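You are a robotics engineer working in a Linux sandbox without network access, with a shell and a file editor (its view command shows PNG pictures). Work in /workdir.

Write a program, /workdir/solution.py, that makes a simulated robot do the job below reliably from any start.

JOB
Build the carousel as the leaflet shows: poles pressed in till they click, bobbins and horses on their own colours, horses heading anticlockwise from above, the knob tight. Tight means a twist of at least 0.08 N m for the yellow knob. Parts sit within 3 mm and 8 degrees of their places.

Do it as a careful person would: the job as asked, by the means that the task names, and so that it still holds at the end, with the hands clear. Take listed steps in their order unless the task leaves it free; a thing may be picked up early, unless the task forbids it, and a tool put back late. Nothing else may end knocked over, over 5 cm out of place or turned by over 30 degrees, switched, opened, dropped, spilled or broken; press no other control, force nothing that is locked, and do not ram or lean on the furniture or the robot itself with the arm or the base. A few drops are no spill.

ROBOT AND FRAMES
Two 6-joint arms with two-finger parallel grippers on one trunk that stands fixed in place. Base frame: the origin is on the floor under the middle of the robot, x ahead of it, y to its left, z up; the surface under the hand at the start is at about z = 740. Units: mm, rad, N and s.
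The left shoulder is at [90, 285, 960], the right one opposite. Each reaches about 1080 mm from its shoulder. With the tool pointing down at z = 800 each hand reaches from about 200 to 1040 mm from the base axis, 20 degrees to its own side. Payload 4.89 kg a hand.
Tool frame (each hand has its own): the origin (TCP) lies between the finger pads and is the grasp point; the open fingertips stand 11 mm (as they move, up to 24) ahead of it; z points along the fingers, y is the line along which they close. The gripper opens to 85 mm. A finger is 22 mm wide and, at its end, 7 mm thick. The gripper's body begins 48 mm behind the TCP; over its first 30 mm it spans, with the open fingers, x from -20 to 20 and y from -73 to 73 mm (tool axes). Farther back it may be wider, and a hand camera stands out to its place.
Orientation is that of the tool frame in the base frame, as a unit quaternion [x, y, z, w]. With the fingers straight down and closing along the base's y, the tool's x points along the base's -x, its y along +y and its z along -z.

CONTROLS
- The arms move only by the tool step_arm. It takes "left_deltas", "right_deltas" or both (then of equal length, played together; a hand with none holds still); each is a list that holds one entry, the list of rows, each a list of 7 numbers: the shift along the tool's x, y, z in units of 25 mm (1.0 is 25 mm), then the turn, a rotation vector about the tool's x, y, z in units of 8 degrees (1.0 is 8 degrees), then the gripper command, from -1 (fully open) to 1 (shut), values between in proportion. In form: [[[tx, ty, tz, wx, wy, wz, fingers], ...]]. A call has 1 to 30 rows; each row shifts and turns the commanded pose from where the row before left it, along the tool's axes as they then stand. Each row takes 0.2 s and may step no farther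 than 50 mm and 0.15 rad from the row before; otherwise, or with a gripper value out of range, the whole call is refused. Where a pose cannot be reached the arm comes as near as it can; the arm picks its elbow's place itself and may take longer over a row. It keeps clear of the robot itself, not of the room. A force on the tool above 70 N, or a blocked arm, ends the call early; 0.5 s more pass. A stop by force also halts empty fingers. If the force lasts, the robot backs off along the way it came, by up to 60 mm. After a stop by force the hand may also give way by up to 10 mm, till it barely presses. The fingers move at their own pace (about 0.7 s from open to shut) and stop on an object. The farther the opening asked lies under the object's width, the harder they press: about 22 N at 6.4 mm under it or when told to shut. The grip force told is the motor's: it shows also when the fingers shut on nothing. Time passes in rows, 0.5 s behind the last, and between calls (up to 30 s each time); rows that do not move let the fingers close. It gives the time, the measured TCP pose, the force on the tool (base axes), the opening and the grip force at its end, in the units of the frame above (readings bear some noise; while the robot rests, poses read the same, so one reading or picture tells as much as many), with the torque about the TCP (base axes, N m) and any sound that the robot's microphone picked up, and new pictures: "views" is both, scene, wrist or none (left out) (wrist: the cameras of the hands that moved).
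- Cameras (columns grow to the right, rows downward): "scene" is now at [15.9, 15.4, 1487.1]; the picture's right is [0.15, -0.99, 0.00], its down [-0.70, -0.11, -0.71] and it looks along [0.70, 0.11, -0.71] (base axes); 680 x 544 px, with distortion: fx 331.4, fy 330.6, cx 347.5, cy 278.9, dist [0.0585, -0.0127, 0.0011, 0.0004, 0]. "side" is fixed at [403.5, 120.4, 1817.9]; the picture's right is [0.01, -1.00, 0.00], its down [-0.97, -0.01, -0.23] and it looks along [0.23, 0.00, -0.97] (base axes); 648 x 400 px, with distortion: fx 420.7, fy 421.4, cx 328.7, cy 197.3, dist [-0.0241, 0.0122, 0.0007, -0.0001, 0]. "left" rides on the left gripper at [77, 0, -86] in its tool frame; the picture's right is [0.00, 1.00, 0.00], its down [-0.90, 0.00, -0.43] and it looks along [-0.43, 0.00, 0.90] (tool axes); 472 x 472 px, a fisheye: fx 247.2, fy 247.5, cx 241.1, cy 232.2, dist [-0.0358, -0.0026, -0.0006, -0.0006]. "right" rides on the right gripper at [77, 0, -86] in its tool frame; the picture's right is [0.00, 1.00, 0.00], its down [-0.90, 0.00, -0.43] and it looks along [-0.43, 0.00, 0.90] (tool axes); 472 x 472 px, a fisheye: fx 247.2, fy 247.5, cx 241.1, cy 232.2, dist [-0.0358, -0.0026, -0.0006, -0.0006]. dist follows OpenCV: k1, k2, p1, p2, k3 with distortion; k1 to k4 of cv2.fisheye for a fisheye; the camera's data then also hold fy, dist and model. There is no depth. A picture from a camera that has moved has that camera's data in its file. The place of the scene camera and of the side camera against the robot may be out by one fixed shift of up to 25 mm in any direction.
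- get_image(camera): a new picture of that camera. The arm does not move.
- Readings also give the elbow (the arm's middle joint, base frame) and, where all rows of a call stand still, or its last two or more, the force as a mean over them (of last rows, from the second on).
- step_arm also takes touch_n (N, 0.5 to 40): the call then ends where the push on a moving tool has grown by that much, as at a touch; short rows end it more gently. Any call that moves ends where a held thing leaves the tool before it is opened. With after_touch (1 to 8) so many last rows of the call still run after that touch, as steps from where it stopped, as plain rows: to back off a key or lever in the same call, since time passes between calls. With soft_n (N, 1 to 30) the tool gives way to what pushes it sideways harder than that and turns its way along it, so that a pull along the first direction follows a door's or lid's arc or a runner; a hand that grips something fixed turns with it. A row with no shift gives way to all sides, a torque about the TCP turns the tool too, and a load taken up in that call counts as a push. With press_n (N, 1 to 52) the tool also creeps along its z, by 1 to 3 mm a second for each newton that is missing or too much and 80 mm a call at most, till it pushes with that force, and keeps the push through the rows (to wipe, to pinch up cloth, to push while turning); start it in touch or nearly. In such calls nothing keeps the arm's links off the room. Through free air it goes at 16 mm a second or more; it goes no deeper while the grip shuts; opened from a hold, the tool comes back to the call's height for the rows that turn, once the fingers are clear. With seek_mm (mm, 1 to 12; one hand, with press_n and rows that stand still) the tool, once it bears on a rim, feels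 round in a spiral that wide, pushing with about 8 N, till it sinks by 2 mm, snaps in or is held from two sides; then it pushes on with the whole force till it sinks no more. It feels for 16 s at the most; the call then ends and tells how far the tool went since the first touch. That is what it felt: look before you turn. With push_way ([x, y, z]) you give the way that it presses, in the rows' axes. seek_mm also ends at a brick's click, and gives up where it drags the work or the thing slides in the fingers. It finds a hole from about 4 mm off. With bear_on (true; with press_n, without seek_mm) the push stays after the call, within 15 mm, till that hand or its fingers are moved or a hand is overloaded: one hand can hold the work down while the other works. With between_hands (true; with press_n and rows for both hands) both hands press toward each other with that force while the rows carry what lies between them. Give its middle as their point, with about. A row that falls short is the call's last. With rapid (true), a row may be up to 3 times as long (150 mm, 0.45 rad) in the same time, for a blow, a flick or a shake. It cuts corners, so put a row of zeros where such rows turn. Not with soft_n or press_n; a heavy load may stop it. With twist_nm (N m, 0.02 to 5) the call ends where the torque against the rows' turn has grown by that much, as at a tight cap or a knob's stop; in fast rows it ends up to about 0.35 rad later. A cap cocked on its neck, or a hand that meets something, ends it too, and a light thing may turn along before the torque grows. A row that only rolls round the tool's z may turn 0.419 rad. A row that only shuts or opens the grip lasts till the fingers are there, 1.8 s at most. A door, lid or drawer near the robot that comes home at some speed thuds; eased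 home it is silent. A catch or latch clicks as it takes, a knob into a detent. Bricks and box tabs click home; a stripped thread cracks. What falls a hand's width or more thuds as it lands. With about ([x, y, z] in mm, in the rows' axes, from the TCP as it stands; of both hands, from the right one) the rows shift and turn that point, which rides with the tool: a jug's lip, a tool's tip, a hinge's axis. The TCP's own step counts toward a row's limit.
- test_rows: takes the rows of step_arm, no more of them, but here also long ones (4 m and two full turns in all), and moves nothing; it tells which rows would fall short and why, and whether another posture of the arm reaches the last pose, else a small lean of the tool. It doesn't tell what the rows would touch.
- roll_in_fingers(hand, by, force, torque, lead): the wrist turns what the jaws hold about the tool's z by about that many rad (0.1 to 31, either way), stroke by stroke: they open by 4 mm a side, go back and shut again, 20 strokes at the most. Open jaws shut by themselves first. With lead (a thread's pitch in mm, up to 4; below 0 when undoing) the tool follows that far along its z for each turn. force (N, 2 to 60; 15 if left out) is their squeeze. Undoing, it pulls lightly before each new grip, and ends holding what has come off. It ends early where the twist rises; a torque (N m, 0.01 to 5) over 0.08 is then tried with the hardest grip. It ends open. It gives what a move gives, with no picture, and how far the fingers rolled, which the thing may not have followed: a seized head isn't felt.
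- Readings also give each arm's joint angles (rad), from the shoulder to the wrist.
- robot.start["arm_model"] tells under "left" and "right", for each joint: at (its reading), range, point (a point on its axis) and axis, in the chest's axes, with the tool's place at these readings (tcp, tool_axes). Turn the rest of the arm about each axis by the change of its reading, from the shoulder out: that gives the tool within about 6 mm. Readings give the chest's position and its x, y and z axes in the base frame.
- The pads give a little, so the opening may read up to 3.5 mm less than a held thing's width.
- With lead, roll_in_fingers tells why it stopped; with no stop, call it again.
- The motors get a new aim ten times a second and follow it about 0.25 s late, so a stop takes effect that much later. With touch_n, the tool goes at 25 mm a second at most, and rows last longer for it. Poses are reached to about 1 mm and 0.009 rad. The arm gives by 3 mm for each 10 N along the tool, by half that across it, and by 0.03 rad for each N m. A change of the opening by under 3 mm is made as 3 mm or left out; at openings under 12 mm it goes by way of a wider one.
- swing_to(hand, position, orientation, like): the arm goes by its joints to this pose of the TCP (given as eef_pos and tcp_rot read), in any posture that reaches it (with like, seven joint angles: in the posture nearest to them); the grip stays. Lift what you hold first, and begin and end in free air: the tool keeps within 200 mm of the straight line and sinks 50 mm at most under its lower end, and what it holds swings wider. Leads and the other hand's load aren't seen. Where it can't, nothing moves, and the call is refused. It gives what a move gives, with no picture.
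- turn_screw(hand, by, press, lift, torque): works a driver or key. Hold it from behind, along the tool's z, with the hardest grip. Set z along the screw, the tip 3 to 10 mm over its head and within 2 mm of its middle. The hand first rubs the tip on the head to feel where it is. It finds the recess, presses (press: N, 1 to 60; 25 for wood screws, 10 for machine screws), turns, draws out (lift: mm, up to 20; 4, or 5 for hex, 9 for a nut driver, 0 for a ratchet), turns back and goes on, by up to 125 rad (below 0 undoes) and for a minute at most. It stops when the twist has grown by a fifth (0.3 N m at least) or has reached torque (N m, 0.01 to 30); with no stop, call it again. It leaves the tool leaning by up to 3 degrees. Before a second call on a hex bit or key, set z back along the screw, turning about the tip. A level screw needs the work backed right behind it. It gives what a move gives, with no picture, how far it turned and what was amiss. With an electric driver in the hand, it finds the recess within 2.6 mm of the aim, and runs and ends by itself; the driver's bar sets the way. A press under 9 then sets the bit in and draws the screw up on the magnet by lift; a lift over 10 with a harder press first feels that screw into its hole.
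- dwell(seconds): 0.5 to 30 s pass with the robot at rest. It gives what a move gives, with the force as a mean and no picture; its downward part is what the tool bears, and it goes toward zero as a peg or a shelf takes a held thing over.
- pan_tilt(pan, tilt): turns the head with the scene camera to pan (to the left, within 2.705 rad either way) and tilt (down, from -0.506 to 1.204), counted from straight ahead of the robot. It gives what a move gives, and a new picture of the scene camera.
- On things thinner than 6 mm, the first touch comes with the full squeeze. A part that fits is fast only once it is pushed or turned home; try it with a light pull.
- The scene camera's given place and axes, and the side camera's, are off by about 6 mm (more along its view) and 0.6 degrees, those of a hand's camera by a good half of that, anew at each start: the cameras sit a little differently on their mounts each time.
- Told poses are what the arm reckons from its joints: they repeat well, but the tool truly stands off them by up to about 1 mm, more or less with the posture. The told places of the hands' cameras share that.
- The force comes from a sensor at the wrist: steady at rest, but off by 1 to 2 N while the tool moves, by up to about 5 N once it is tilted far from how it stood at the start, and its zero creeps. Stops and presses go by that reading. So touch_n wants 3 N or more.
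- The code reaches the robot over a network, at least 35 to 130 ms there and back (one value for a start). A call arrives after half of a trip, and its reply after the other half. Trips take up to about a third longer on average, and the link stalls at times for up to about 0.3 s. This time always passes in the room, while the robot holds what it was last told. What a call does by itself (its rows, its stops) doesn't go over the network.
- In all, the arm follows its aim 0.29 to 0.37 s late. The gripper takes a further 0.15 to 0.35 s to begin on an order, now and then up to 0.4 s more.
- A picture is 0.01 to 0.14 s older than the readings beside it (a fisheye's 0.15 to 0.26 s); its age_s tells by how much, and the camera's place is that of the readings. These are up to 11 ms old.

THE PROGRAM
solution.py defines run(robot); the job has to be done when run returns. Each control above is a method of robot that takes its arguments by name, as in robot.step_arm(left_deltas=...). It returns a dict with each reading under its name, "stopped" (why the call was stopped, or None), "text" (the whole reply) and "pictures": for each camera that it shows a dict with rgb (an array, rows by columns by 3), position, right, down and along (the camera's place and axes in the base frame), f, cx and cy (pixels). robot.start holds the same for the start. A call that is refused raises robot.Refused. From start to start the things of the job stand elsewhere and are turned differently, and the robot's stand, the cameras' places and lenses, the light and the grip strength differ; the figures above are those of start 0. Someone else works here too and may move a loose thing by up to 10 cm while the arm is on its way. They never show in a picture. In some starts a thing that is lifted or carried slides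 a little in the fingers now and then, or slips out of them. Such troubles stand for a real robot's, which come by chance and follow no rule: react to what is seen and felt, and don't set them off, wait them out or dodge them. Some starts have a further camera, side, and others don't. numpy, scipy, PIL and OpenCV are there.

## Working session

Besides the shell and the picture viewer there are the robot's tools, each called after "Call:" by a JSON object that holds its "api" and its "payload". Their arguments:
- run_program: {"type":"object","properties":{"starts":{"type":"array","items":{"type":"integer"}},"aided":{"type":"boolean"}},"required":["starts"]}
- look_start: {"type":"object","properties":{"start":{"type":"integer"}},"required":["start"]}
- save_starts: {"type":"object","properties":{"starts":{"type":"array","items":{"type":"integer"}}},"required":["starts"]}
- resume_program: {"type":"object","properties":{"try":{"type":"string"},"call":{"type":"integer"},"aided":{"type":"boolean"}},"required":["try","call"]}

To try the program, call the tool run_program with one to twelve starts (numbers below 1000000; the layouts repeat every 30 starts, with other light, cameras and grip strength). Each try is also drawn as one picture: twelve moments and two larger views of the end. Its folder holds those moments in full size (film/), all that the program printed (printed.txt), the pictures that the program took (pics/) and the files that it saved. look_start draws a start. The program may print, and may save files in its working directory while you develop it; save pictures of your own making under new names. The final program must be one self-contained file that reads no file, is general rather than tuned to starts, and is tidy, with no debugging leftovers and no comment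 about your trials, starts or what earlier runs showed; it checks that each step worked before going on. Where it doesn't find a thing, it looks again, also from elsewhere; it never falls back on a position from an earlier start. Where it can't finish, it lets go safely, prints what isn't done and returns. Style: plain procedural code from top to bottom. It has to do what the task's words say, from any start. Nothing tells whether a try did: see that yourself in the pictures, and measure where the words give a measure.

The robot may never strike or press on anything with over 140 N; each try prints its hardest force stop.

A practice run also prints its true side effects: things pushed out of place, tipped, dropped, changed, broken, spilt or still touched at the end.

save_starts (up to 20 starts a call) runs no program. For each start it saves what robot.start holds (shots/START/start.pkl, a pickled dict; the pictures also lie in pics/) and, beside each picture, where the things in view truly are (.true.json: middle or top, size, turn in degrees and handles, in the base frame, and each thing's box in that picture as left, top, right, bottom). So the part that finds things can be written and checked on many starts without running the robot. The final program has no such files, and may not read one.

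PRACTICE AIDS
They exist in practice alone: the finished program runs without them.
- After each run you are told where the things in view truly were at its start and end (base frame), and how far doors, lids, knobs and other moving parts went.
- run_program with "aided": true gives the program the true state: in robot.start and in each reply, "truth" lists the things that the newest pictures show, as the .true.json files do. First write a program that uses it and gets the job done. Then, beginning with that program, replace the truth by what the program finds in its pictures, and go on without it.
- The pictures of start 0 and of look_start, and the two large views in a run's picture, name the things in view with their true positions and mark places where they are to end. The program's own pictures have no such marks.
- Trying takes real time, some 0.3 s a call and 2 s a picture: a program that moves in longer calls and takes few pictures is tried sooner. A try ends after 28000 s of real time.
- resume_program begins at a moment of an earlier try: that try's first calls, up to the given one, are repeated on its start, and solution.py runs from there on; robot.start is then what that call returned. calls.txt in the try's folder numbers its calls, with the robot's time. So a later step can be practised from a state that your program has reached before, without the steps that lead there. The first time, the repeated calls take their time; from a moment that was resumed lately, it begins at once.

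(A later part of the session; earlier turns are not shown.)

```bash
cd /workdir && cat src/2_vision.py
```

```text
# ---------------------------------------------------------------- pictures

def eye(picture):
    """The camera's pose: the told one with the correction found for its mount."""
    return picture["told"] @ STATE["mount"][picture["camera"]]


def project(picture, points):
    local = apply(inv(eye(picture)), points)
    x, y, z = local[..., 0], local[..., 1], local[..., 2]
    k = picture["dist"]
    if picture["model"] == "fisheye":
        r = np.hypot(x, y) + 1e-9
        angle = np.minimum(np.arctan2(r, z), 1.5)
        scale = angle * np.polyval([k[3], k[2], k[1], k[0], 1], angle ** 2) / r
        u, v = x * scale, y * scale
    else:
        depth = np.maximum(z, np.hypot(x, y) / 1.6 + 1e-9)
        x, y = x / depth, y / depth
        r2 = x * x + y * y
        scale = np.polyval([k[4], k[1], k[0], 1], r2)
        u = x * scale + 2 * k[2] * x * y + k[3] * (r2 + 2 * x * x)
        v = y * scale + k[2] * (r2 + 2 * y * y) + 2 * k[3] * x * y
    return np.stack([picture["f"] * u + picture["cx"], picture["fy"] * v + picture["cy"]], -1)


def sample(image, pixels):
    """An image's values at a two-dimensional array of pixel places; zero beyond its border."""
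    pixels = pixels.astype(np.float32)
    return cv2.remap(image.astype(np.float32, copy=False), pixels[..., 0], pixels[..., 1], cv2.INTER_LINEAR)


def paint(mask, pixels):
    cv2.fillConvexPoly(mask, cv2.convexHull((pixels * 16).round().astype(np.int32)), 1, shift=4)


def outline_points(piece):
    return np.vstack([piece["corners"], piece["edges"][::1 + len(piece["edges"]) // 80, 0]])


def grown(mask, pixels):
    return cv2.dilate(mask.astype(np.uint8), np.ones((2 * pixels + 1, 2 * pixels + 1), np.uint8)) > 0


def table_grid(height, step=4):
    x, y = np.mgrid[260:1160:step, -780:780:step]
    return np.stack([x, y, np.full(x.shape, TABLE + height)], -1)


def grid_cells(points):
    """Where points lie in the table's grid, as pixel places."""
    return (points[..., 1::-1] - [-780, 260]) / 4


def prepare(camera, raw, blockers):
    """Adds to a picture its camera's pose, the pixels not covered by the hand, and balanced colours."""
    picture = dict(raw, camera=camera, blockers=blockers, told=np.eye(4), silhouettes={})
    axes = np.array([raw["right"], raw["down"], raw["along"]]).T
    picture["told"][:3] = np.c_[Rotation.from_matrix(axes).as_matrix(), raw["position"]]
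    rgb = raw["rgb"].astype(np.float32)
    rows, columns = np.indices(rgb.shape[:2])
    covered = np.ones(rgb.shape[:2], np.uint8)
    covered[1:-1, 1:-1] = 0
    if raw["model"] == "fisheye":
        covered[np.hypot(columns - raw["cx"], rows - raw["cy"]) > 0.98 * raw["f"]] = 1
    picture["lens"] = ~grown(covered, 2)
    for blocker in blockers[:1]:
        for piece in blocker["shape"]["solids"]:
            paint(covered, project(picture, apply(blocker["pose"], outline_points(piece))))
    picture["open"] = ~grown(covered, 2)
    smooth = cv2.GaussianBlur(rgb, (0, 0), 0.7) + 1
    spots = project(picture, table_grid(0, 12)[16:56, 28:-28])
    seen = sample(smooth, spots)[sample(picture["open"], spots) > 0.99]
    tints = seen / seen.mean(1, keepdims=True)
    if camera not in STATE["tint"]:
        tint = np.median(tints, 0)
        for window in (0.1, 0.04):
            tint = np.median(tints[abs(tints - tint).max(1) < window], 0)
        STATE["tint"][camera] = tint
    grey = seen[abs(tints - STATE["tint"][camera]).max(1, initial=0) < 0.05]
    level = np.median(grey) if len(grey) > 30 else np.median(smooth[picture["open"]])
    picture["hsv"] = cv2.cvtColor(smooth / STATE["tint"][camera] / np.float32(level), cv2.COLOR_RGB2HSV)
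    picture["contrast"] = rgb - 0.35 * rgb.mean(2, keepdims=True)
    return picture


def coloured(picture, colour):
    hue, saturation, value = cv2.split(picture["hsv"])
    if colour == "paper":
        return (saturation < 0.16) & (value > 1.12)
    if colour == "white":       # narrow, and brighter than the table round about
        pale = np.float32((saturation < 0.16) & (value > 0.62))
        table = (cv2.blur(value * pale, (45, 45)) + 0.1) / (cv2.blur(pale, (45, 45)) + 0.1)
        broad = cv2.morphologyEx(np.maximum(value * pale, table), cv2.MORPH_OPEN, np.ones((21, 21), np.uint8))
        return value * pale > 1.09 * broad
    if colour == "grey":
        return (saturation < 0.07) & (value > 0.62)
    low, high, least = HUES[colour]
    return ((hue - low) % 360 < high - low) & (saturation > least) & (saturation * value > 0.09)


def hidden(points, viewpoint, things, margin=-0.3):
    """Which points have one of the things, grown by the margin, between them and the viewpoint."""
    result = np.zeros(len(points), bool)
    for thing in things:
        back = inv(thing["pose"])
        start, ends = apply(back, viewpoint), apply(back, points)
        rays = ends - start
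        for piece in thing["shape"]["solids"]:
            along = np.clip(rays @ (piece["centre"] - start) / (rays ** 2).sum(1), 0, 1)
            near = norm(start + along[:, None] * rays - piece["centre"], axis=1) < piece["radius"] + margin + 2
            if near.any():
                normals, offsets = piece["planes"][:, :3], piece["planes"][:, 3] - margin
                a, b = normals @ start + offsets, ends[near] @ normals.T + offsets
                crossing = a / np.where(a == b, 1e-9, a - b)
                enter = np.where(a > 0, np.where(b > 0, 2, crossing), 0).max(1)
                leave = np.where((a <= 0) & (b > 0), crossing, 1).min(1)
                result[near] |= enter < leave
    return result


# ---------------------------------------------------------------- finding things by their colour

def silhouette(picture, thing, colours=None):
    """The pixels that a thing covers with its pieces of these colours, or with all."""
    key = (id(thing["shape"]), thing["pose"].tobytes(), eye(picture).tobytes(), colours)
    if key not in picture["silhouettes"]:
        drawn = np.zeros(picture["open"].shape, np.uint8)
        for piece in thing["shape"]["solids"]:
            if colours is None or piece["colour"] in colours:
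                paint(drawn, project(picture, apply(thing["pose"], outline_points(piece))))
        picture["silhouettes"][key] = np.flatnonzero(drawn)
    return picture["silhouettes"][key]


def colour_views(thing, pictures):
    """For each picture: the pixels of the thing's colour that no other thing accounts for, and the pixels
    in which the thing would show."""
    alike = (thing["colour"],) + ALIKE.get(thing["colour"], ())
    views = []
    for picture in pictures:
        covered, taken = np.zeros((2, *picture["open"].shape), bool)
        for other in standing() + picture["blockers"][1:]:
            if other["shape"] is not thing["shape"]:
                covered.flat[silhouette(picture, other, ("wood", "steel") if other["kind"] == "foot" else None)] = True
                taken.flat[silhouette(picture, other, alike + ("paper",))] = True
        mask = coloured(picture, thing["colour"]) & picture["open"] & ~grown(taken, 2)
        views.append((picture, mask, picture["open"] & ~grown(covered | taken, 2) | mask))
    return views


def overlap(thing, pose, views):
    """How well the thing at this pose covers the pixels of its colour there, from 0 to 1."""
    pieces = [outline_points(s) for s in thing["shape"]["solids"] if s["colour"] == thing["colour"]]
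    points, cuts = apply(pose, np.vstack(pieces)), np.cumsum([len(p) for p in pieces])[:-1]
    both, either = 0, 25
    for picture, mask, usable in views:
        pixels = project(picture, points)
        border = 4 + 0.15 * np.ptp(pixels, axis=0).min()
        low = np.maximum(pixels.min(0) - border, 0).astype(int)
        high = np.minimum(pixels.max(0) + border + 1, mask.shape[::-1]).astype(int)
        if (high > low).all():
            window = np.s_[low[1]:high[1], low[0]:high[0]]
            drawn = np.zeros(mask[window].shape, np.uint8)
            for part in np.split(pixels - low, cuts):
                paint(drawn, part)
            both += np.count_nonzero(drawn & mask[window])
            either += np.count_nonzero(drawn & usable[window] | mask[window])
            either += 0.2 * np.count_nonzero(drawn > usable[window])
    return both / either


def slide_to_best(thing, pose, views, steps):
    """Shifts and turns a pose on the table for as long as the overlap grows."""
    best = overlap(thing, pose, views)
    degrees_per_mm = 115 / np.ptp(thing["shape"]["corners"], axis=0).max()
    for step in steps:
        for _ in range(12):
            before = best
            for x, y, angle in np.vstack([np.eye(3), -np.eye(3)]) * step:
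                pivot = shift(*apply(pose, thing["shape"]["middle"])) @ turn(0, 0, heading(pose @ turn(0, 0, 90)))
                trial = pivot @ shift(x, y, 0) @ turn(0, 0, angle * degrees_per_mm) @ inv(pivot) @ pose
                score = overlap(thing, trial, views)
                if score > best + 1e-3:
                    best, pose = score, trial
            if best == before:
                break
    return best, pose


def mosaic(views, height):
    """The share of the views in which each spot of a level plane shows the colour."""
    grid = table_grid(height)
    hits, seen = 0, 0
    for picture, mask, usable in views:
        spots = project(picture, grid)
        hits, seen = hits + sample(mask, spots), seen + sample(usable, spots)
    return hits / (seen + 0.3)


def find_table(pictures):
    """Marks the spots of the grid that belong to the grey table, and where the far halves of its neighbours begin."""
    grey = mosaic([(p, coloured(p, "grey") & p["open"], p["open"]) for p in pictures], 0) > 0.45
    grey = cv2.morphologyEx(grey.astype(np.uint8), cv2.MORPH_OPEN, np.ones((7, 7), np.uint8))
    _, labels, stats, _ = cv2.connectedComponentsWithStats(grey)
    large = [i for i in range(1, len(stats)) if stats[i, cv2.CC_STAT_AREA] > 0.2 * stats[1:, cv2.CC_STAT_AREA].max()]
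    STATE["table"] = np.zeros_like(grey)
    paint(STATE["table"], np.argwhere(np.isin(labels, large))[:, ::-1])
    spots = table_grid(0)[STATE["table"] > 0]
    half_way = spots[:, 0].min() + 356
    across = spots[spots[:, 0] == half_way, 1]
    STATE["neighbours"] = [shift(half_way, across.max() + 262, TABLE), shift(half_way, across.min() - 262, TABLE)]


def on_table(thing, pose):
    return sample(grown(STATE["table"], 10), grid_cells(apply(pose, [thing["shape"]["corners"]]).clip(max=1150))).all()


def vacant(thing):
    """The spots of the table's grid on which no other thing stands."""
    taken = np.zeros_like(STATE["table"])
    for other in standing(company(thing)):
        paint(taken, grid_cells(apply(other["pose"], other["shape"]["corners"])))
    return STATE["table"] > taken


def elbow_room(thing):
    """For each spot of the table's grid, the room round a thing that stands there."""
    near_edge = grown(np.pad(STATE["table"][1:-1, 1:-1], 1) == 0, 7)
    size = norm(thing["shape"]["corners"][:, :2], axis=1).max()
    return 4 * cv2.distanceTransform(np.uint8(vacant(thing) & ~near_edge), cv2.DIST_L2, 5) - size


def may_have_fallen(thing):
    return thing["kind"] in SMALL and "hold" in thing


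def floor_at(spot, thing):
    """The height of what a thing rests on at a spot: the table, the foot or the turntable."""
    plates = [(the("foot"), 85, 18), (the("turntable"), 98, 12)] if may_have_fallen(thing) else []
    return max([TABLE] + [plate["pose"][2, 3] + height for plate, radius, height in plates
                          if plate["state"] in ("loose", "mounted") and apart(plate["pose"], shift(*spot)) < radius])


def resting(thing, attitude, spot):
    """The pose of a thing that rests in this attitude with its middle over the spot."""
    centre = apply(attitude, thing["shape"]["middle"])
    bottom = apply(attitude, thing["shape"]["corners"])[:, 2].min()
    return shift(spot[0] - centre[0], spot[1] - centre[1], floor_at(spot, thing) - bottom) @ attitude


def attitudes(thing):
    """The ways in which a thing may rest, as far as they look different: a list of the upright ones,
    then a list for each side on which it may lie or slope at which it may lean."""
    kind = thing["kind"]
    angles = {"horse": range(0, 360, 20), "rack": range(-90, 90, 10), "canopy": range(0, 60, 12),
              "leaflet": range(-40, 41, 10)}.get(kind, [0])
    sides = {"horse": [(90, 0, 0), (-90, 0, 0)], "knob": [(0, 90, 0), (0, 134, 0)],
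             "pole": [(0, 90 - slope, 0) for slope in (0, 10, 20, 32, 44)]}.get(kind, [(0, 90, 0)] * (kind in SMALL))
    round_about = range(0, 360, 10 if kind == "pole" else 20)
    return [[turn(0, 0, angle) for angle in angles]] + [[turn(0, 0, angle) @ turn(*side) for angle in round_about]
                                                        for side in sides]


def search(thing, pictures, ways):
    """The best overlap and its pose for a thing anywhere on the table, in one of these attitudes."""
    views = colour_views(thing, pictures)
    size = np.ptp(apply(ways[0], thing["shape"]["corners"]), axis=0)
    height = 15 if thing["kind"] == "foot" else size[2] / 2
    heat = cv2.GaussianBlur(mosaic(views, height), (0, 0), np.sqrt(size[0] * size[1]) / 14)
    heat *= STATE["table"] if may_have_fallen(thing) else vacant(thing)
    heat *= cv2.erode(STATE["table"], np.ones((1, 1 + int(size[:2].min() / 6)), np.uint8))
    grid, least = table_grid(height), 0.3 * heat.max()
    found = [(0.0, thing["pose"])]
    for _ in range(4):
        if heat.max() <= max(least, 0.02):
            break
        spot = grid[np.unravel_index(heat.argmax(), heat.shape)]
        heat[norm(grid - spot, axis=2) < 15 + size[:2].max() / 2] = 0
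        starts = [raised(resting(thing, way, spot), SEAT[thing["kind"]] if thing["state"] == "mounted" else 0)
                  for way in ways]
        starts.sort(key=lambda pose: -overlap(thing, pose, views))
        steps = [step for step in (32, 16, 8, 4, 2, 1) if step <= max(4, size[:2].max() / 10)][:4]
        found += [slide_to_best(thing, pose, views, steps) for pose in starts[:1 + len(starts) // 6]]
    return max(found, key=lambda entry: entry[0] * on_table(thing, entry[1]))


def read_sockets(pictures):
    """Finds how the turntable is turned and, the first time, in which order its sockets are coloured."""
    turntable = the("turntable")
    centre = shift(*turntable["pose"][:3, 3])
    band = apply(centre, np.stack([circle(SOCKET_CIRCLE + r, SOCKET_TOP - 3, count=360) for r in range(-10, 11, 2)]))
    shares = dict.fromkeys(BOBBIN_HEIGHT, 0)
    for picture, colour in itertools.product(pictures, shares):
        hue, saturation, _ = cv2.split(picture["hsv"])
        mask = coloured(picture, colour) & picture["open"] & ((abs(hue - 37) > 8) | (saturation > 0.68))
        shares[colour] += gaussian_filter1d(sample(mask, project(picture, band)).mean(0), 7, mode="wrap")

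    def match(order):
        return sum(np.roll(shares[colour], -72 * index) for index, colour in enumerate(order))

    if "sockets" not in turntable:
        order = max(itertools.permutations(shares), key=lambda order: match(order).max())
        turntable.update(sockets=order, shape=turntable_shape(order))
    carry_along(company(turntable), centre @ turn(0, 0, match(turntable["sockets"]).argmax()))


# ---------------------------------------------------------------- measuring things by their edges

def edge_profiles(things, picture, span, focus=None):
    """For the visible edge points, or those near a focus: place, pixels across the edge per mm, whether
    it is a contour, and the picture's edge strength at each half pixel across it."""
    viewpoint = eye(picture)[:3, 3]
    chosen = []
    for thing in things:
        edges = thing["shape"]["edges"] @ thing["pose"][:3, :3].T
        edges[:, 0] += thing["pose"][:3, 3]
        if focus is not None:
            edges = edges[norm(edges[:, 0] - focus, axis=1) < 22]
        facing = np.einsum("nkj,nj->nk", edges[:, 2:], viewpoint - edges[:, 0]) > 0
        sharp = (edges[:, 2] * edges[:, 3]).sum(1) < 0.3
        contour = facing[:, 0] != facing[:, 1]
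        chosen.append((edges[contour | sharp & facing.all(1)], contour[contour | sharp & facing.all(1)]))
    edges, contour = (np.concatenate(column) for column in zip(*chosen))
    points = edges[:, 0]
    if len(points) < 6:
        return None
    pixels = project(picture, points)
    blockers = [b for b in picture["blockers"] if b["shape"] is not things[0]["shape"]]
    keep = sample(picture["lens"], pixels[None])[0] > 0.99
    keep[keep] = ~hidden(points[keep], viewpoint, blockers, 1.5)
    keep[keep] = ~hidden(points[keep], viewpoint, standing(things) + things)
    if keep.sum() < 6:
        return None
    edges, contour, points, pixels = edges[keep], contour[keep], points[keep], pixels[keep]
    slope = np.stack([project(picture, points + 0.1 * axis) - pixels for axis in np.eye(3)], -1) / 0.1
    along = np.einsum("nij,nj->ni", slope, edges[:, 1])
    along /= norm(along, axis=1, keepdims=True) + 1e-9
    across = along[:, ::-1] * [1, -1]
    across *= np.where(np.einsum("ni,nij,nj->n", across, slope, edges[:, 2] + edges[:, 3]) < 0, -1, 1)[:, None]
    line = pixels[:, None] + across[:, None] * np.arange(-2 * span, 2 * span + 1)[:, None] / 2
    profile = sum(sample(picture["contrast"], line + along[:, None] * side) for side in (-1, 0, 1)) / 3
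    strength = 2 * norm(gaussian_filter1d(profile, 1.2, axis=1, order=1, mode="nearest"), axis=2)
    return points, np.einsum("ni,nij->nj", across, slope), contour, strength


def nearest_edges(strength, window):
    """The offset in pixels of the best edge near each profile's middle, and the weight it deserves."""
    offsets = (np.arange(1, strength.shape[1] - 1) - strength.shape[1] // 2) / 2
    before, here, after = strength[:, :-2], strength[:, 1:-1], strength[:, 2:]
    merit = np.where((here > before) & (here >= after), here, 0) * np.exp(-0.5 * np.outer(1 / window, offsets) ** 2)
    rows, best = np.arange(len(strength)), merit.argmax(1)
    a, b, c = before[rows, best], here[rows, best], after[rows, best]
    offset = offsets[best] + np.clip(0.25 * (c - a) / np.maximum(2 * b - a - c, 1e-6), -0.25, 0.25)
    return offset, b ** 2 / (b ** 2 + 5 ** 2) / (1 + (offset / (0.6 * window)) ** 2) ** 2


def twist_slopes(points, slopes, frame):
    """Pixels across each edge for a shift (mm) and a turn (degrees) in the axes of a frame."""
    arms, local = apply(inv(frame), points), slopes @ frame[:3, :3]
    return np.c_[local, np.radians(np.cross(arms, local))]


def fit(things, pictures, spread, frame=None, focus=None):
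    """Moves things as one body till their edges lie on those in the pictures. spread holds the expected
    errors along and about the frame's axes. Returns the share of the edges found in the last picture."""
    frame = shift(*middle(things[0])) if frame is None else frame
    spread = np.array(spread, float) + 1e-4
    poses = [thing["pose"] for thing in things]
    chance = np.random.default_rng(0)
    six, share = np.zeros(6), 0.0
    for window in (None, 2.0, 1.4, 1.2):
        seen = [edge_profiles(things, picture, 5 if window else 24, focus) for picture in pictures]
        seen = [entry for entry in seen if entry is not None]
        if not seen:
            return 0.0
        points, slopes, contour, strength = (np.concatenate(column) for column in zip(*seen))
        nearness = np.clip(norm(slopes, axis=1) / 1.4, 1, 2.5)
        slopes = twist_slopes(points, slopes, frame @ shift(*six[:3]))
        if window is None:
            few = chance.permutation(len(points))[:400]
            merit = strength[few] ** 2 / (strength[few] ** 2 + 8 ** 2)
            for scale in (1.3, 0.5, 0.2):
                trials = np.vstack([six, six + chance.normal(size=(1500, 6)) * spread * scale])
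                cells = np.clip((2 * slopes[few] @ trials.T + 48.5).astype(int), 0, 96)
                scores = np.take_along_axis(gaussian_filter1d(merit, 0.5 + scale, axis=1), cells, 1).mean(0)
                six = trials[(scores - 0.004 * ((trials / spread) ** 2).sum(1)).argmax()]
        else:
            offset, weight = nearest_edges(strength, window * nearness)
            share = np.mean(weight[-len(seen[-1][0]):] > 0.15)
            weight *= min(1, 40 * len(pictures) / len(weight)) / 0.3 ** 2
            terms, prior = np.c_[slopes, contour], np.r_[spread, 0.7] ** -2
            six = six + np.linalg.solve(terms.T * weight @ terms + np.diag(prior),
                                        terms.T @ (weight * offset) - prior * np.r_[six, 0])[:6]
        for thing, pose in zip(things, poses):
            thing["pose"] = frame @ twist(six) @ inv(frame) @ pose
    return share


def fit_best(things, pictures, guesses, frame=None):
    """Fits things from several (pose, spread, doubt) and keeps what, less its doubt, matches best."""
    results = []
    for pose, spread, doubt in guesses:
        carry_along(things, pose)
        results.append((fit(things, pictures, spread, frame), doubt, things[0]["pose"]))
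    share, _, pose = max(results, key=lambda result: result[0] - result[1])
    carry_along(things, pose)
    return share


def calibrate(camera, pictures, things):
    """Finds how a hand's camera sits on its mount, from pictures of the same things from several sides."""
    prior = np.r_[[4, 4, 6, 0.5, 0.5, 0.5, 0.3], [5, 5, 3] * len(things)] ** -2.0
    total = np.zeros(len(prior))
    for window in (5.0, 4.0, 3.0, 2.5, 2.0, 1.5, 1.2, 1.2):
        matrix, vector = np.diag(prior), -prior * total
        for picture, (index, thing) in itertools.product(pictures, enumerate(things)):
            seen = edge_profiles([thing], picture, 10)
            if seen is not None:
                points, slopes, contour, strength = seen
                offset, weight = nearest_edges(strength, window)
                weight *= min(1, 60 / len(weight)) * np.mean(weight > 0.15) ** 2 / 0.3 ** 2
                terms = np.zeros((len(points), len(prior)))
                terms[:, :7] = np.c_[-twist_slopes(points, slopes, eye(picture)), contour]
                terms[:, 7 + 3 * index:10 + 3 * index] = twist_slopes(points, slopes, thing["pose"])[:, [0, 1, 5]]
                matrix, vector = matrix + terms.T * weight @ terms, vector + terms.T @ (weight * offset)
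        change = np.linalg.solve(matrix, vector)
        total += change
        STATE["mount"][camera] = STATE["mount"][camera] @ twist(change[:6])
        for thing, (x, y, angle) in zip(things, change[7:].reshape(-1, 3)):
            carry_along(company(thing), thing["pose"] @ twist([x, y, 0, 0, 0, angle]))
```

```bash
cd /workdir && cat src/3_motion.py
```

```text
# ---------------------------------------------------------------- reach and clearance

def pointing(angle, tilt=0):
    """The tool pointing down, turned about the vertical, and tilted so that its camera sinks."""
    return turn(0, 0, angle) @ turn(0, 180 - tilt, 0)


def posture(hand, tool):
    """The arm's links and wrist roll for a tool pose, elbow up; None where that is out of reach."""
    side, axis = SIDE[hand], tool[:3, 2]
    base = np.array([60.0, 420.0 * side, 960.0])
    wrist = tool[:3, 3] - 242 * axis
    x, y = (wrist - base)[:2]
    if np.hypot(x, y) < 230 or side * tool[1, 3] < -380:
        return None
    swing = np.arctan2(y, x) + side * np.arcsin(134 / np.hypot(x, y))
    ahead, left = np.array([np.cos(swing), np.sin(swing), 0]), np.array([-np.sin(swing), np.cos(swing), 0])
    if abs(axis @ left) > 0.9 or abs(swing) > 1.6:
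        return None
    link = np.cross(axis, left)
    link /= norm(link)
    bend = wrist - 100 * link
    out, up = (bend - base) @ ahead, bend[2] - base[2]
    stretch = np.hypot(out, up)
    if not 200 < stretch < 816:
        return None
    elbow_angle = np.arccos((stretch ** 2 - 425 ** 2 - 392 ** 2) / (2 * 425 * 392))
    shoulder = np.arctan2(out, up) - np.arctan2(392 * np.sin(elbow_angle), 425 + 392 * np.cos(elbow_angle))
    roll = np.degrees(np.arctan2(link @ tool[:3, 1], -link @ tool[:3, 0]))
    elbow = base + 425 * (np.sin(shoulder) * ahead + [0, 0, np.cos(shoulder)])
    return {"roll": roll, "stretch": stretch, "spare": min(174 - abs(roll), 812 - stretch),
            "links": [(wrist + 45 * axis, wrist - 30 * axis), (wrist, bend - 30 * link),
                      (bend, bend + 157 * side * left), (bend + 127 * side * left, elbow)]}


def obstacles(things):
    return np.vstack([apply(thing["pose"], thing["shape"]["cloud"]) for thing in things] + [np.zeros((0, 3))])


def distance_to(solids, points, limit):
    """The least distance from points to solids, or the limit if that is less."""
    for piece in solids:
        near = points[((points - piece["centre"]) ** 2).sum(1) < (piece["radius"] + max(limit, 0)) ** 2]
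        if len(near):
            limit = min(limit, outside(piece, near).min())
    return limit


def clearance(hand, tool, opening, cloud, load=None, limit=15.0):
    """The room between arm, hand and load on one side and the table and a cloud of points on the other.
    load is a thing's shape and the tool's pose in its frame. The ends of the arm's reach count as walls."""
    arm = posture(hand, tool)
    if arm is None:
        return -99.0
    limit = min(limit, arm["spare"], min(b[2] for _, b in arm["links"]) - 60 - TABLE)
    model = hand_shape(round(opening))
    bodies = [(model["solids"] + model["camera"], tool)]
    if load:
        bodies.append((load[0]["solids"], tool @ inv(load[1])))
    for solids, pose in bodies:
        corners = apply(pose, np.vstack([piece["corners"] for piece in solids]))
        low, high = corners.min(0), corners.max(0)
        near = cloud[cloud[:, 2] > low[2] - 15]
        near = near[((near > low - 15) & (near < high + 15)).all(1)]
        limit = distance_to(solids, apply(inv(pose), near), min(limit, low[2] - TABLE))
    for a, b in arm["links"]:
        near = cloud[cloud[:, 2] > min(a[2], b[2]) - 70] - a
        if len(near):
            along = np.clip(near @ (b - a) / ((b - a) @ (b - a)), 0, 1)
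            limit = min(limit, norm(near - along[:, None] * (b - a), axis=1).min() - 55)
    return limit


def between(hand, start, goal, stride, degrees=8):
    """Poses on the straight way to a goal, rolling the way that the wrist's range allows."""
    axis = np.cross(start[:3, 2], goal[:3, 2])
    tilt = axis / (norm(axis) + 1e-12) * np.degrees(np.arctan2(norm(axis), start[:3, 2] @ goal[:3, 2]))
    roll = heading(inv(turn(*tilt) @ start) @ goal)
    first, last = posture(hand, start), posture(hand, goal)
    if first and last:
        roll += 360 * round((last["roll"] - first["roll"] - roll) / 360)
    way = goal[:3, 3] - start[:3, 3]
    count = int(np.ceil(max(norm(way) / stride, np.hypot(roll, norm(tilt)) / degrees, 1)))
    attitude = shift(*-start[:3, 3]) @ start
    return [shift(*start[:3, 3] + way * s) @ turn(*tilt * s) @ attitude @ turn(0, 0, roll * s)
            for s in np.arange(1, count + 1) / count]


def tracks(hand, start, goal, stride):
    """Ways to a goal as seen from above, the best first: for an empty hand the shortest, for a loaded one
    those over bare table, where a fall does least harm."""
    straight = between(hand, start, goal, 5)
    stops = [start, straight[len(straight) // 3], straight[2 * len(straight) // 3], goal]
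    offsets = np.zeros((500, 4, 2))
    offsets[:, 1:3] = np.random.default_rng(0).normal(size=(500, 2, 2)) * np.linspace(0, 180, 500)[:, None, None]
    corners = offsets + [stop[:2, 3] for stop in stops]
    legs, risk = np.diff(corners, axis=1), 0
    if held_by(hand):
        safety = np.clip(elbow_room(held_by(hand)) / (20 + held_by(hand)["shape"]["middle"][2]), 0, 1)
        spots = corners[:, :3, None] + legs[:, :, None] * np.linspace(0, 1, 25)[:, None]
        risk = 1 - sample(safety, grid_cells(spots).reshape(-1, 25, 2)).mean(1).reshape(-1, 3)
    order = (norm(legs, axis=2) * (1 + 5 * risk)).sum(1).argsort()
    for index in [*order[:2], 0, *order[10::25]]:
        poses = [shift(*offset, 0) @ stop for offset, stop in zip(offsets[index], stops)] if index else [start, goal]
        yield [start] + [pose for a, b in zip(poses, poses[1:]) for pose in between(hand, a, b, stride)]


def route(hand, goal):
    """The poses of a free way to a goal, or None. Going far, an empty hand passes over everything if it
    can, and a load is carried as low as the things on the way allow."""
    start, opening, load = tool_pose(hand), reading(hand, "width"), load_of(hand)
    cloud = obstacles(standing())
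    gently = bool(load) and held_by(hand)["kind"] == "pole"     # a pole that falls with any speed rolls far

    def room(pose):
        return clearance(hand, raised(pose, 6 * gently), opening, cloud, load)

    def free(pose):
        return room(pose) > min(13, *(at_end - 1.5 + 0.25 * apart(pose, end) for at_end, end in ends))

    def lowest(pose, height):
        while height < 1200 and not free(raised(pose, height - pose[2, 3])):
            height += 6 if gently else 15
        return height

    ends = [(max(room(end), -20), end) for end in (start, goal)]
    if ends[1][0] < 0:
        return None
    level, far = min(start[2, 3], goal[2, 3]), apart(start, goal) > 150
    stride, cruise = 6 if gently else 15, level
    if far and load:
        cruise = min(level, start[2, 3] - obstacles([held_by(hand)])[:, 2].min() + TABLE + 14 - 6 * gently)
    elif far:
        stride, cruise = 30, max(level, TABLE + AXLE_TOP + 45)
    for track in tracks(hand, start, goal, stride):
        for floor in dict.fromkeys((cruise, level)):
            floors = [min(floor, *(end[2, 3] + 2 * apart(pose, end) for _, end in ends)) for pose in track[1:-1]]
            heights = np.array([start[2, 3], *map(lowest, track[1:-1], floors), goal[2, 3]])
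            if floor >= level:
                heights = np.minimum(np.maximum.accumulate(heights), np.maximum.accumulate(heights[::-1])[::-1])
            steps_apart = np.maximum(abs(np.subtract.outer(range(len(track)), range(len(track)))) - 1, 0)
            way = [start]
            for pose, height in zip(track + [goal], np.r_[(heights - 32 * steps_apart).max(1), goal[2, 3]]):
                way += between(hand, way[-1], raised(pose, height - pose[2, 3]), stride + 15, 8.3)
            if all(map(free, way[2:])):
                return way[1:]
    return None


# ---------------------------------------------------------------- moving and looking

def reading(hand, name):
    return STATE["readings"][f"{hand}_{name}"]


def tool_pose(hand):
    pose = shift(*reading(hand, "eef_pos"))
    pose[:3, :3] = Rotation.from_quat(reading(hand, "tcp_rot")).as_matrix()
    return pose


def held_by(hand):
    return next((thing for thing in THINGS if thing["state"] == "held" and thing["hand"] == hand), None)


def load_of(hand):
    thing = held_by(hand)
    return thing and (thing["shape"], thing["hold"])


def command(control, **arguments):
    """Runs one of the robot's controls and keeps the readings and the held things' poses up to date."""
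    robot = STATE["robot"]
    try:
        STATE["readings"] = getattr(robot, control)(**arguments)
    except robot.Refused as refusal:
        raise Setback(f"the robot refused a move: {refusal}") from refusal
    for thing in filter(None, map(held_by, SIDE)):
        thing["pose"] = tool_pose(thing["hand"]) @ inv(thing["hold"])
    return STATE["readings"]


def check_grip(hand):
    thing = held_by(hand)
    if thing and reading(hand, "width") < thing["width"] - 4:
        thing["state"] = "unseen"
        raise Setback(f"the {thing['name']} slipped out of the fingers")


def play(hand, poses, **options):
    """Takes the tool through poses, one to a row. Returns why it was stopped, or None."""
    fingers = float(np.clip(1 - STATE["opening"][hand] / 42.5, -1, 1))
    steps = [inv(a) @ b for a, b in zip([tool_pose(hand)] + poses, poses)]
    rows = [[*map(float, step[:3, 3] / 25), *map(float, turn_vector(step) / 8), fingers] for step in steps]
    for first in range(0, len(rows), 30):
        stopped = command("step_arm", **{f"{hand}_deltas": [rows[first:first + 30]]}, **options)["stopped"]
        if stopped and held_by(hand):
            feel(hand)
        check_grip(hand)
        if stopped:
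            return stopped
    return None


def move(hand, poses):
    """Goes through free air."""
    stopped = play(hand, poses)
    if stopped:
        raise Setback(f"the {hand} arm was stopped: {stopped}")
    if norm((tool_pose(hand) - poses[-1])[:3, 3]) > 15:
        raise Setback(f"the {hand} arm fell short of its aim")


def travel(hand, goal):
    way = route(hand, goal)
    if way is None:
        raise Setback(f"the {hand} arm has no free way")
    move(hand, way)


def rise(hand, height, stride=12):
    move(hand, between(hand, tool_pose(hand), raised(tool_pose(hand), height), stride))


def settle(hand, goal, point=(0, 0, 0), within=0.45):
    """Corrects the last millimetre, till a point given in the tool frame stands where the goal has it."""
    for attempt in range(4):
        now = tool_pose(hand)
        error = apply(goal, point) - apply(now, point)
        skewed = attempt < 2 and norm(turn_vector(inv(now) @ goal)) > 0.45
        if not skewed and norm(error * [1, 1, 0.4]) < within:
            return
        aim = goal if skewed else shift(*error) @ now
        play(hand, between(hand, now, aim, 5, 2) + [aim])


def lower(hand, depth, stride, touch=5.0):
    """Goes straight down and stops at a touch. Returns whether it got there without one."""
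    now = tool_pose(hand)
    return not play(hand, between(hand, now, raised(now, -depth), stride, 8), touch_n=touch)


def set_fingers(hand, opening):
    if opening != STATE["opening"][hand]:
        STATE["opening"][hand] = opening
        play(hand, [tool_pose(hand)] * 2)


def feel(hand):
    """The force on the tool once it is at rest."""
    command("dwell", seconds=0.5)
    check_grip(hand)
    return np.array(reading(hand, "ft_force"))


def take_picture(hand):
    feel(hand)
    blockers = [{"shape": hand_shape(round(reading(hand, "width"))), "pose": tool_pose(hand)}]
    if held_by(hand):
        blockers.append(dict(held_by(hand)))
    return prepare(hand, STATE["robot"].get_image(camera=hand)["pictures"][hand], blockers)


def park(hand):
    goal = shift(380, 680 * SIDE[hand], 1080) @ pointing(0)
    if norm((tool_pose(hand) - goal)[:3, 3]) > 20:
        travel(hand, goal)


def take_over(hand):
    """Clears the table for one arm by parking the other."""
    park(next(other for other in SIDE if other != hand))
```

```bash
cd /workdir && sed -n 1,340p src/4_skills.py
```

```text
# ---------------------------------------------------------------- keeping track of the table

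def landmarks():
    """The things that show by their colour where they, and what moves with them, are."""
    return [t for t in standing() if t["colour"] in HUES and company(t)[0] is t]


def missing():
    """The things to be looked for, a fallen one first, since it may hide others."""
    return sorted((t for t in THINGS if t["state"] == "unseen" and company(t)[0] is t), key=lambda t: "hold" not in t)


def found_at(thing, pose, pictures):
    group = company(thing)
    if thing["kind"] == "rack" and pose[:2, 0] @ thing["pose"][:2, 0] < 0:
        pose = pose @ turn(0, 0, 180)
    carry_along(group, pose)
    for member in group:
        if member["state"] == "unseen":
            member["state"] = "loose"
    if thing["kind"] == "turntable":
        read_sockets(pictures)


def look(hand):
    """Takes a picture with a hand's camera and makes sure that the things in it are where they were."""
    picture, moved = take_picture(hand), []
    for thing in [] if missing() else landmarks():
        pixels = silhouette(picture, thing, (thing["colour"],))
        in_sight = len(pixels) > 200 and sample(picture["lens"], project(picture, [[middle(thing)]])).all()
        views = colour_views(thing, [picture]) if in_sight else None
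        if views and views[0][2].flat[pixels].sum() > max(200, 0.4 * len(pixels)):
            before, match = middle(thing), overlap(thing, thing["pose"], views)
            score, pose = search(thing, [picture], attitudes(thing)[0]) if match < 0.5 else (0, thing["pose"])
            if score > max(0.55, match + 0.3) and 15 < norm(apply(pose, thing["shape"]["middle"]) - before) < 150:
                found_at(thing, pose, [picture])
                moved.append(thing["name"])
            elif match < 0.12 and thing["state"] == "loose":
                thing["state"] = "unseen"
                moved.append(thing["name"])
    if moved:
        raise Setback("not where it was: " + ", ".join(moved))
    return picture


def go_and_look(hand, tool, target, aside=0):
    """Looks at a target from near a tool pose: from straight above it, or so far aside, where that is possible."""
    cloud, load, opening = obstacles(standing()), load_of(hand), reading(hand, "width")
    over = shift(*(target + aside * tool[:3, 0] - apply(tool, CAMERA)) * [1, 1, 0]) @ tool
    offsets = np.array(list(itertools.product(range(-300, 301, 30), range(-300, 301, 30), range(0, 241, 30))))
    sights = apply(inv(over), target - offsets) - CAMERA
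    off_axis = np.degrees(np.arccos(sights @ CAMERA_AXIS / norm(sights, axis=1)))
    detour = norm((offsets + over[:3, 3] - tool[:3, 3])[:, :2], axis=1)
    for offset in offsets[np.argsort(norm(offsets, axis=1) + 0.4 * detour + 8 * np.maximum(off_axis - 35, 0))]:
        view = shift(*offset) @ over
        blockers = [{"shape": hand_shape(round(opening)), "pose": view}]
        blockers += [{"shape": load[0], "pose": view @ inv(load[1])}] if load else []
        if (clearance(hand, view, opening, cloud, load) >= 14
                and not hidden(np.array([target]), apply(view, CAMERA), blockers, 6)[0]):
            travel(hand, view)
            return look(hand)
    raise Setback(f"the {hand} hand finds no place to look from")


def look_round(hand, target, height):
    """Pictures of a target from three sides, with the tool at least so high above it."""
    take_over(hand)
    if held_by(hand):
        return [go_and_look(hand, tool_pose(hand), target, aside) for aside in (0, -70)]
    set_fingers(hand, 85)
    ahead = np.degrees(np.arctan2(target[1] - 300 * SIDE[hand], target[0]))
    return [go_and_look(hand, shift(*target) @ raised(pointing(ahead + angle), height), target, 55)
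            for angle in (-120, 0, 120)]


def overview(forward):
    """Pictures of the whole table from above everything that stands on it."""
    for hand in SIDE:
        park(hand)
    pictures = [prepare("scene", command("pan_tilt", pan=0.0, tilt=0.8)["pictures"]["scene"], [])]
    for hand, side in SIDE.items():
        take_over(hand)
        set_fingers(hand, 85)
        for x, y, angle in ((680, 450, -80), (500, 320, 0), (740, 300, 0), (640, 60, 70)):
            attitude = pointing(angle * side)
            travel(hand, shift(*[x + forward, y * side, 1140] - apply(attitude, CAMERA)) @ attitude)
            pictures.append(take_picture(hand))
    return pictures


def survey():
    """Finds the things on the table, then how the hands' cameras sit on their mounts, then the things anew."""
    pictures = STATE["overview"] = overview(0)
    find_table(pictures)
    for cameras in (SIDE, ()):
        list_things()
        for thing in missing():
            score, pose = search(thing, pictures, attitudes(thing)[0])
            if score > 0.36:
                found_at(thing, pose, pictures)
        for hand in cameras:
            calibrate(hand, [p for p in pictures if p["camera"] == hand], [t for t in landmarks() if t["kind"] != "rack"])


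def calibrate_closely(hand):
    """Refines a camera's mount with near views of a horse from three sides."""
    tall = obstacles(standing())
    tall = tall[tall[:, 2] > TABLE + 70]
    home = np.array([600, 150 * SIDE[hand], TABLE])
    spots = [middle(thing) for thing in landmarks() if thing["kind"] in ("horse", "bobbin", "turntable", "canopy")]
    spot = max(spots, key=lambda s: min(norm((tall - s)[:, :2], axis=1).min(initial=150), 150) - 0.3 * norm(s - home))
    pictures = look_round(hand, spot, 85) + [p for p in STATE["overview"] if p["camera"] == hand]
    calibrate(hand, pictures, [t for t in landmarks() if t["kind"] != "rack" and lean(t["pose"]) < 5])


def recognise(thing, pictures):
    """The best overlap and its pose for a thing that may stand, lie, or have slid into its seat."""
    options = [search(thing, pictures, ways) for ways in attitudes(thing)]
    if "hold" in thing:
        seat = seat_of(thing)[0]
        options.append((overlap(thing, seat, colour_views(thing, pictures)) + 0.05, seat))
    return max(options, key=lambda option: option[0])


def find_again(thing):
    """Looks for a thing where it last was, then all over the table, and measures how it rests."""
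    loaded = next(filter(held_by, SIDE), None)

    def look_at(pose, height):
        spot = np.clip(apply(pose, thing["shape"]["middle"]), [0, -700, TABLE + 15], [950, 700, TABLE + 15])
        return look_round(loaded or ("left" if spot[1] > 0 else "right"), spot, height)

    for forward in [None] * int(thing["pose"][0, 3] > 0) + [-70, 25] * (not loaded):
        score, pose = recognise(thing, look_at(thing["pose"], 220) if forward is None else overview(forward))
        if score > 0.25:
            pictures = look_at(pose, 90 if thing["kind"] in SMALL else 260)
            score, pose = recognise(thing, pictures)
            if score > (0.62 if thing["kind"] == "pole" else 0.5):
                break
    else:
        raise Setback(f"the {thing['name']} is nowhere to be seen")
    if "hold" in thing and np.array_equal(pose, seat_of(thing)[0]):
        thing.update(state="mounted", pose=pose)
        return found_at(thing, pose, pictures) if thing["kind"] == "turntable" else None
    found_at(thing, pose, pictures)
    flat = abs(wrap(4 * lean(pose))) < 4
    guesses = [(thing["pose"], [2, 2, 0, 0, 0, 4], 0), (thing["pose"], [3, 3, 4, 4, 4, 4], 0.2 * flat)]
    fit_best(company(thing), pictures, guesses[:1 + ("hold" in thing)])


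def locate(thing, pictures):
    """Measures anew where a loose thing is."""
    group, before = company(thing), thing["pose"]
    lead, poses = group[0], [group[0]["pose"]]
    if len(pictures) == 1:
        poses.append(slide_to_best(lead, lead["pose"], colour_views(lead, pictures), (8, 4, 2))[1])
    if fit_best(group, pictures, [(pose, [2, 2, 0.3, 0, 0, 3], 0) for pose in poses]) < 0.45:
        carry_along(group, poses[0])
        lead["state"] = "unseen"
        raise Setback(f"the {lead['name']} does not stand as it did")
    if "slot" in thing:
        fit([thing], pictures, [0.5, 0.5, 0, 0.4, 0.4, 0], thing["pose"])
    if apart(before, thing["pose"]) > 8:
        raise Setback(f"the {thing['name']} is not quite where it was")


def check_hold(thing, picture):
    """Measures how a part lies in the fingers: as it did, if the picture allows that, or else slid or swung."""
    tool, before = tool_pose(thing["hand"]), thing["pose"]
    pads, wide = tool @ shift(0, 0, 12), [2, 0.6, 3, 0.2, 3, 0.4]
    guesses = [(before, [0.7, 0.6, 0.5, 0.2, 0.5, 0.4], 0), (before, wide, 0.12 if thing["kind"] == "pole" else 0.25)]
    if fit_best([thing], [picture], guesses, pads) < 0.5:
        swung = [pads @ turn(0, angle, 0) @ inv(pads) @ raised(before, -6) for angle in range(-36, 37, 6)]
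        fit_best([thing], [picture], guesses + [(pose, wide, 0.35) for pose in swung], pads)
    thing["hold"] = inv(thing["pose"]) @ tool
    picture["blockers"][1] = dict(thing)


def measure_carousel(pictures):
    parts = carousel()
    turning = len(parts) > 1
    carry_along(parts, raised(parts[0]["pose"], TABLE - the("foot")["pose"][2, 3]))
    if fit(parts, pictures, [2, 2, 0.7, 0, 0, 4 * turning], parts[0]["pose"]) < 0.5:
        score, pose = search(parts[0], pictures[-1:], attitudes(parts[0])[0])
        if score > 0.4:
            found_at(parts[0], pose, pictures[-1:])
        raise Setback("the carousel does not stand as it did")


# ---------------------------------------------------------------- choosing grips and placings

def seat_of(thing):
    """The pose in which a part belongs, and the height over it at which it meets its shaft or hole."""
    kind = thing["kind"]
    if kind in SEAT:
        return raised(upright(the("foot")["pose"]), SEAT[kind]), AXLE_TOP - SEAT[kind]
    turntable = the("turntable")
    index = thing["socket"] if kind == "pole" else turntable["sockets"].index(thing["colour"])
    socket = upright(turntable["pose"]) @ socket_place(index) @ turn(0, 0, 90)
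    if kind == "pole":
        return raised(socket, POLE_SEAT), SOCKET_TOP - POLE_SEAT
    rests_on = SOCKET_TOP + BOBBIN_HEIGHT[thing["colour"]] * (kind == "horse")
    return raised(socket, rests_on - mouth(thing)[2]), POLE_SEAT + POLE_LENGTH - rests_on


def mouth(thing):
    """The point of a part that meets its shaft or hole first."""
    return np.array([0, 0, BELLY if thing["kind"] == "horse" else 0])


def hover_height(thing):
    return seat_of(thing)[1] + mouth(thing)[2] + (15 if thing["kind"] == "pole" else 10)


def in_the_way(thing):
    """The loose things that reach into a part's seat."""
    back = inv(seat_of(thing)[0])
    return [other for other in standing([thing]) if other["state"] == "loose" and other["kind"] in SMALL
            and distance_to(thing["shape"]["solids"], apply(back, obstacles([other])), 5) < 5]


def hold_on(thing, angle, tilt):
    """The width gripped, and the tool's pose in the frame of the thing."""
    top = thing["shape"]["corners"][:, 2].max()
    if lean(thing["pose"]) < 45:
        width, height, depth = {"turntable": (38, 31.5, 12), "column": (36, 98, 12), "pole": (12, 110, 16),
                                "bobbin": (22, top - 3.5, 10), "horse": (20, 30, 10), "canopy": (34, 48, 12),
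                                "knob": (30, 13, 7)}[thing["kind"]]
    else:
        width, height, radius = {"column": (36, 60, 18), "pole": (12, 100, 6), "bobbin": (22, top - 7, 11),
                                 "horse": (58, 20, 10), "knob": (30, 14, 15)}[thing["kind"]]
        depth = min(8, (radius - 2 - 11 * np.cos(np.radians(tilt))) / np.sin(np.radians(abs(tilt))),
                    (height - 3 - 11 * np.sin(np.radians(abs(tilt)))) / np.cos(np.radians(tilt)))
    return width, shift(0, 0, height) @ pointing(angle, tilt) @ shift(0, 0, depth - fingertip(width))


def grip_families(thing):
    """(pose, tilt, angles): the grips of one family differ only by the part's symmetry."""
    kind, pose = thing["kind"], thing["pose"]
    if lean(pose) >= 45:
        poses = [pose] + [upended(thing)] * (kind in ("column", "pole", "bobbin"))
        return [(way, tilt, [np.degrees(np.arctan2(way[2, 1], way[2, 0])) + 180 * (tilt > 0)])
                for way in poses for tilt in ((-55, -65, 55) if kind == "horse" else (45, -45, -60, -70, -86))]
    if kind == "horse":
        return [(pose, tilt, [angle]) for tilt in (0, 15, -15, 28, -28) for angle in (0, 180)]
    tilts = {"turntable": (41, -53), "pole": (0, 20, -20)}.get(kind, (0, 20, 40))
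    return [(pose, tilt, range(0, 360, 15)) for tilt in tilts]


def best_grip(thing, hand, pose, tilt, angles):
    """The best of a family of grips that the hand can reach and has room for, or None."""
    cloud = obstacles(standing([thing]))
    if thing["kind"] == "turntable":
        cloud = np.vstack([cloud] + [apply(pose, s["corners"]) for s in thing["shape"]["solids"][2:]])
    beside = cloud[cloud[:, 2] > floor_at(middle(thing), thing) + 1] + [0, 0, 15]
    options = []
    for angle in angles:
        width, hold = hold_on(thing, angle, tilt)
        tool = pose @ hold
        arm = posture(hand, raised(tool, 60))
        if arm and arm["spare"] > 14 and clearance(hand, tool, width, cloud) > 1:
            for gap in (20, 9):
                room = min(clearance(hand, raised(tool, h), width + gap, beside) for h in (15, 35, 55, 80, 120))
                if room > gap / 5:
                    merit = room + gap / 2 - 10 - abs(arm["roll"]) / 60 - max(0, arm["stretch"] - 740) / 10
                    options.append({"merit": merit - abs(tilt) / 4, "hand": hand, "pose": pose, "hold": hold,
                                    "width": width, "gap": gap})
                    break
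    return max(options, key=lambda option: option["merit"], default=None)


def choose_placing(thing, hand, hold, width):
    """The best (merit, turn on the seat, height left to slide) for putting a part on from a hold, or None."""
    kind = thing["kind"]
    if kind == "knob" and lean(hold) < 175 or kind == "horse" and width > 30 or in_the_way(thing):
        return None
    (seat, entry), hover = seat_of(thing), hover_height(thing)
    cloud = obstacles(standing([thing]))
    wanted = -160 if kind == "knob" else (posture(hand, thing["pose"] @ hold) or {"roll": 0})["roll"]
    options = []
    for angle in [0] if kind == "horse" else range(0, 360, 20):
        tool = seat @ turn(0, 0, angle) @ hold
        arm = posture(hand, raised(tool, hover + 10))
        if arm is None or arm["spare"] < (8 if thing["state"] == "held" else 14):
            continue
        least = 1.5 if thing["state"] == "held" else 3
        left = next((h for h in ([-8] if kind == "pole" else range(0, int(max(1, min(entry - 30, 46))), 3))
                     if clearance(hand, raised(tool, h), width + 8, cloud) > least + 2), None)
        if left is not None:
            rooms = [clearance(hand, raised(tool, h), width + 8, cloud) for h in np.linspace(left + 6, hover, 8)]
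            if min(rooms) > least:
                merit = min(*rooms, 10) + 0.5 * rooms[-1] - 0.3 * max(left, 0) - max(0, arm["stretch"] - 760) / 10
                options.append((merit - abs(arm["roll"] - wanted) / 60, angle, max(left, 0)))
    return max(options, default=None)


def choose_grip(thing, to_mount):
    """The best grip on a part; with to_mount, the best from which it can also be put on. None if there is none."""
    best = None
    for family, hand in itertools.product(grip_families(thing), SIDE):
        grip = best_grip(thing, hand, *family)
        if grip and to_mount and (best is None or grip["merit"] + 17.5 > best["merit"]):
            placing = choose_placing(thing, hand, grip["hold"], grip["width"])
            grip = placing and dict(grip, merit=grip["merit"] + placing[0])
        elif to_mount:
            continue
        if grip and (best is None or grip["merit"] > best["merit"]):
            best = grip
    return best


# ---------------------------------------------------------------- taking a part and setting it down

def pick(thing, grip):
    """Looks at a part from above and again from close by, grips it and lifts it."""
    hand, hold, width = grip["hand"], grip["hold"], grip["width"]
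    thing["pose"] = grip["pose"]
    take_over(hand)
    set_fingers(hand, width + grip["gap"])
    pictures = [go_and_look(hand, raised(thing["pose"] @ hold, 60), middle(thing))]
    locate(thing, pictures)
    travel(hand, raised(thing["pose"] @ hold, 32))
    locate(thing, pictures + [look(hand)])
    tool = thing["pose"] @ hold
    settle(hand, raised(tool, 25), (0, 0, 12), 1.0)
    try:
        if not lower(hand, tool_pose(hand)[2, 3] - tool[2, 3], 4, 5) and tool_pose(hand)[2, 3] > tool[2, 3] + 2:
            raise Setback(f"the fingers met something on the way to the {thing['name']}")
        settle(hand, tool, (0, 0, 12), 0.7)
        set_fingers(hand, max(width - 14, 1))
        feel(hand)
        if not -0.15 * width - 1 < reading(hand, "width") - width < 3:
            raise Setback(f"the fingers did not close on the {thing['name']}")
    except Setback:
        set_fingers(hand, width + grip["gap"])
        rise(hand, 40)
        company(thing)[0]["state"] = "unseen"
        raise
```

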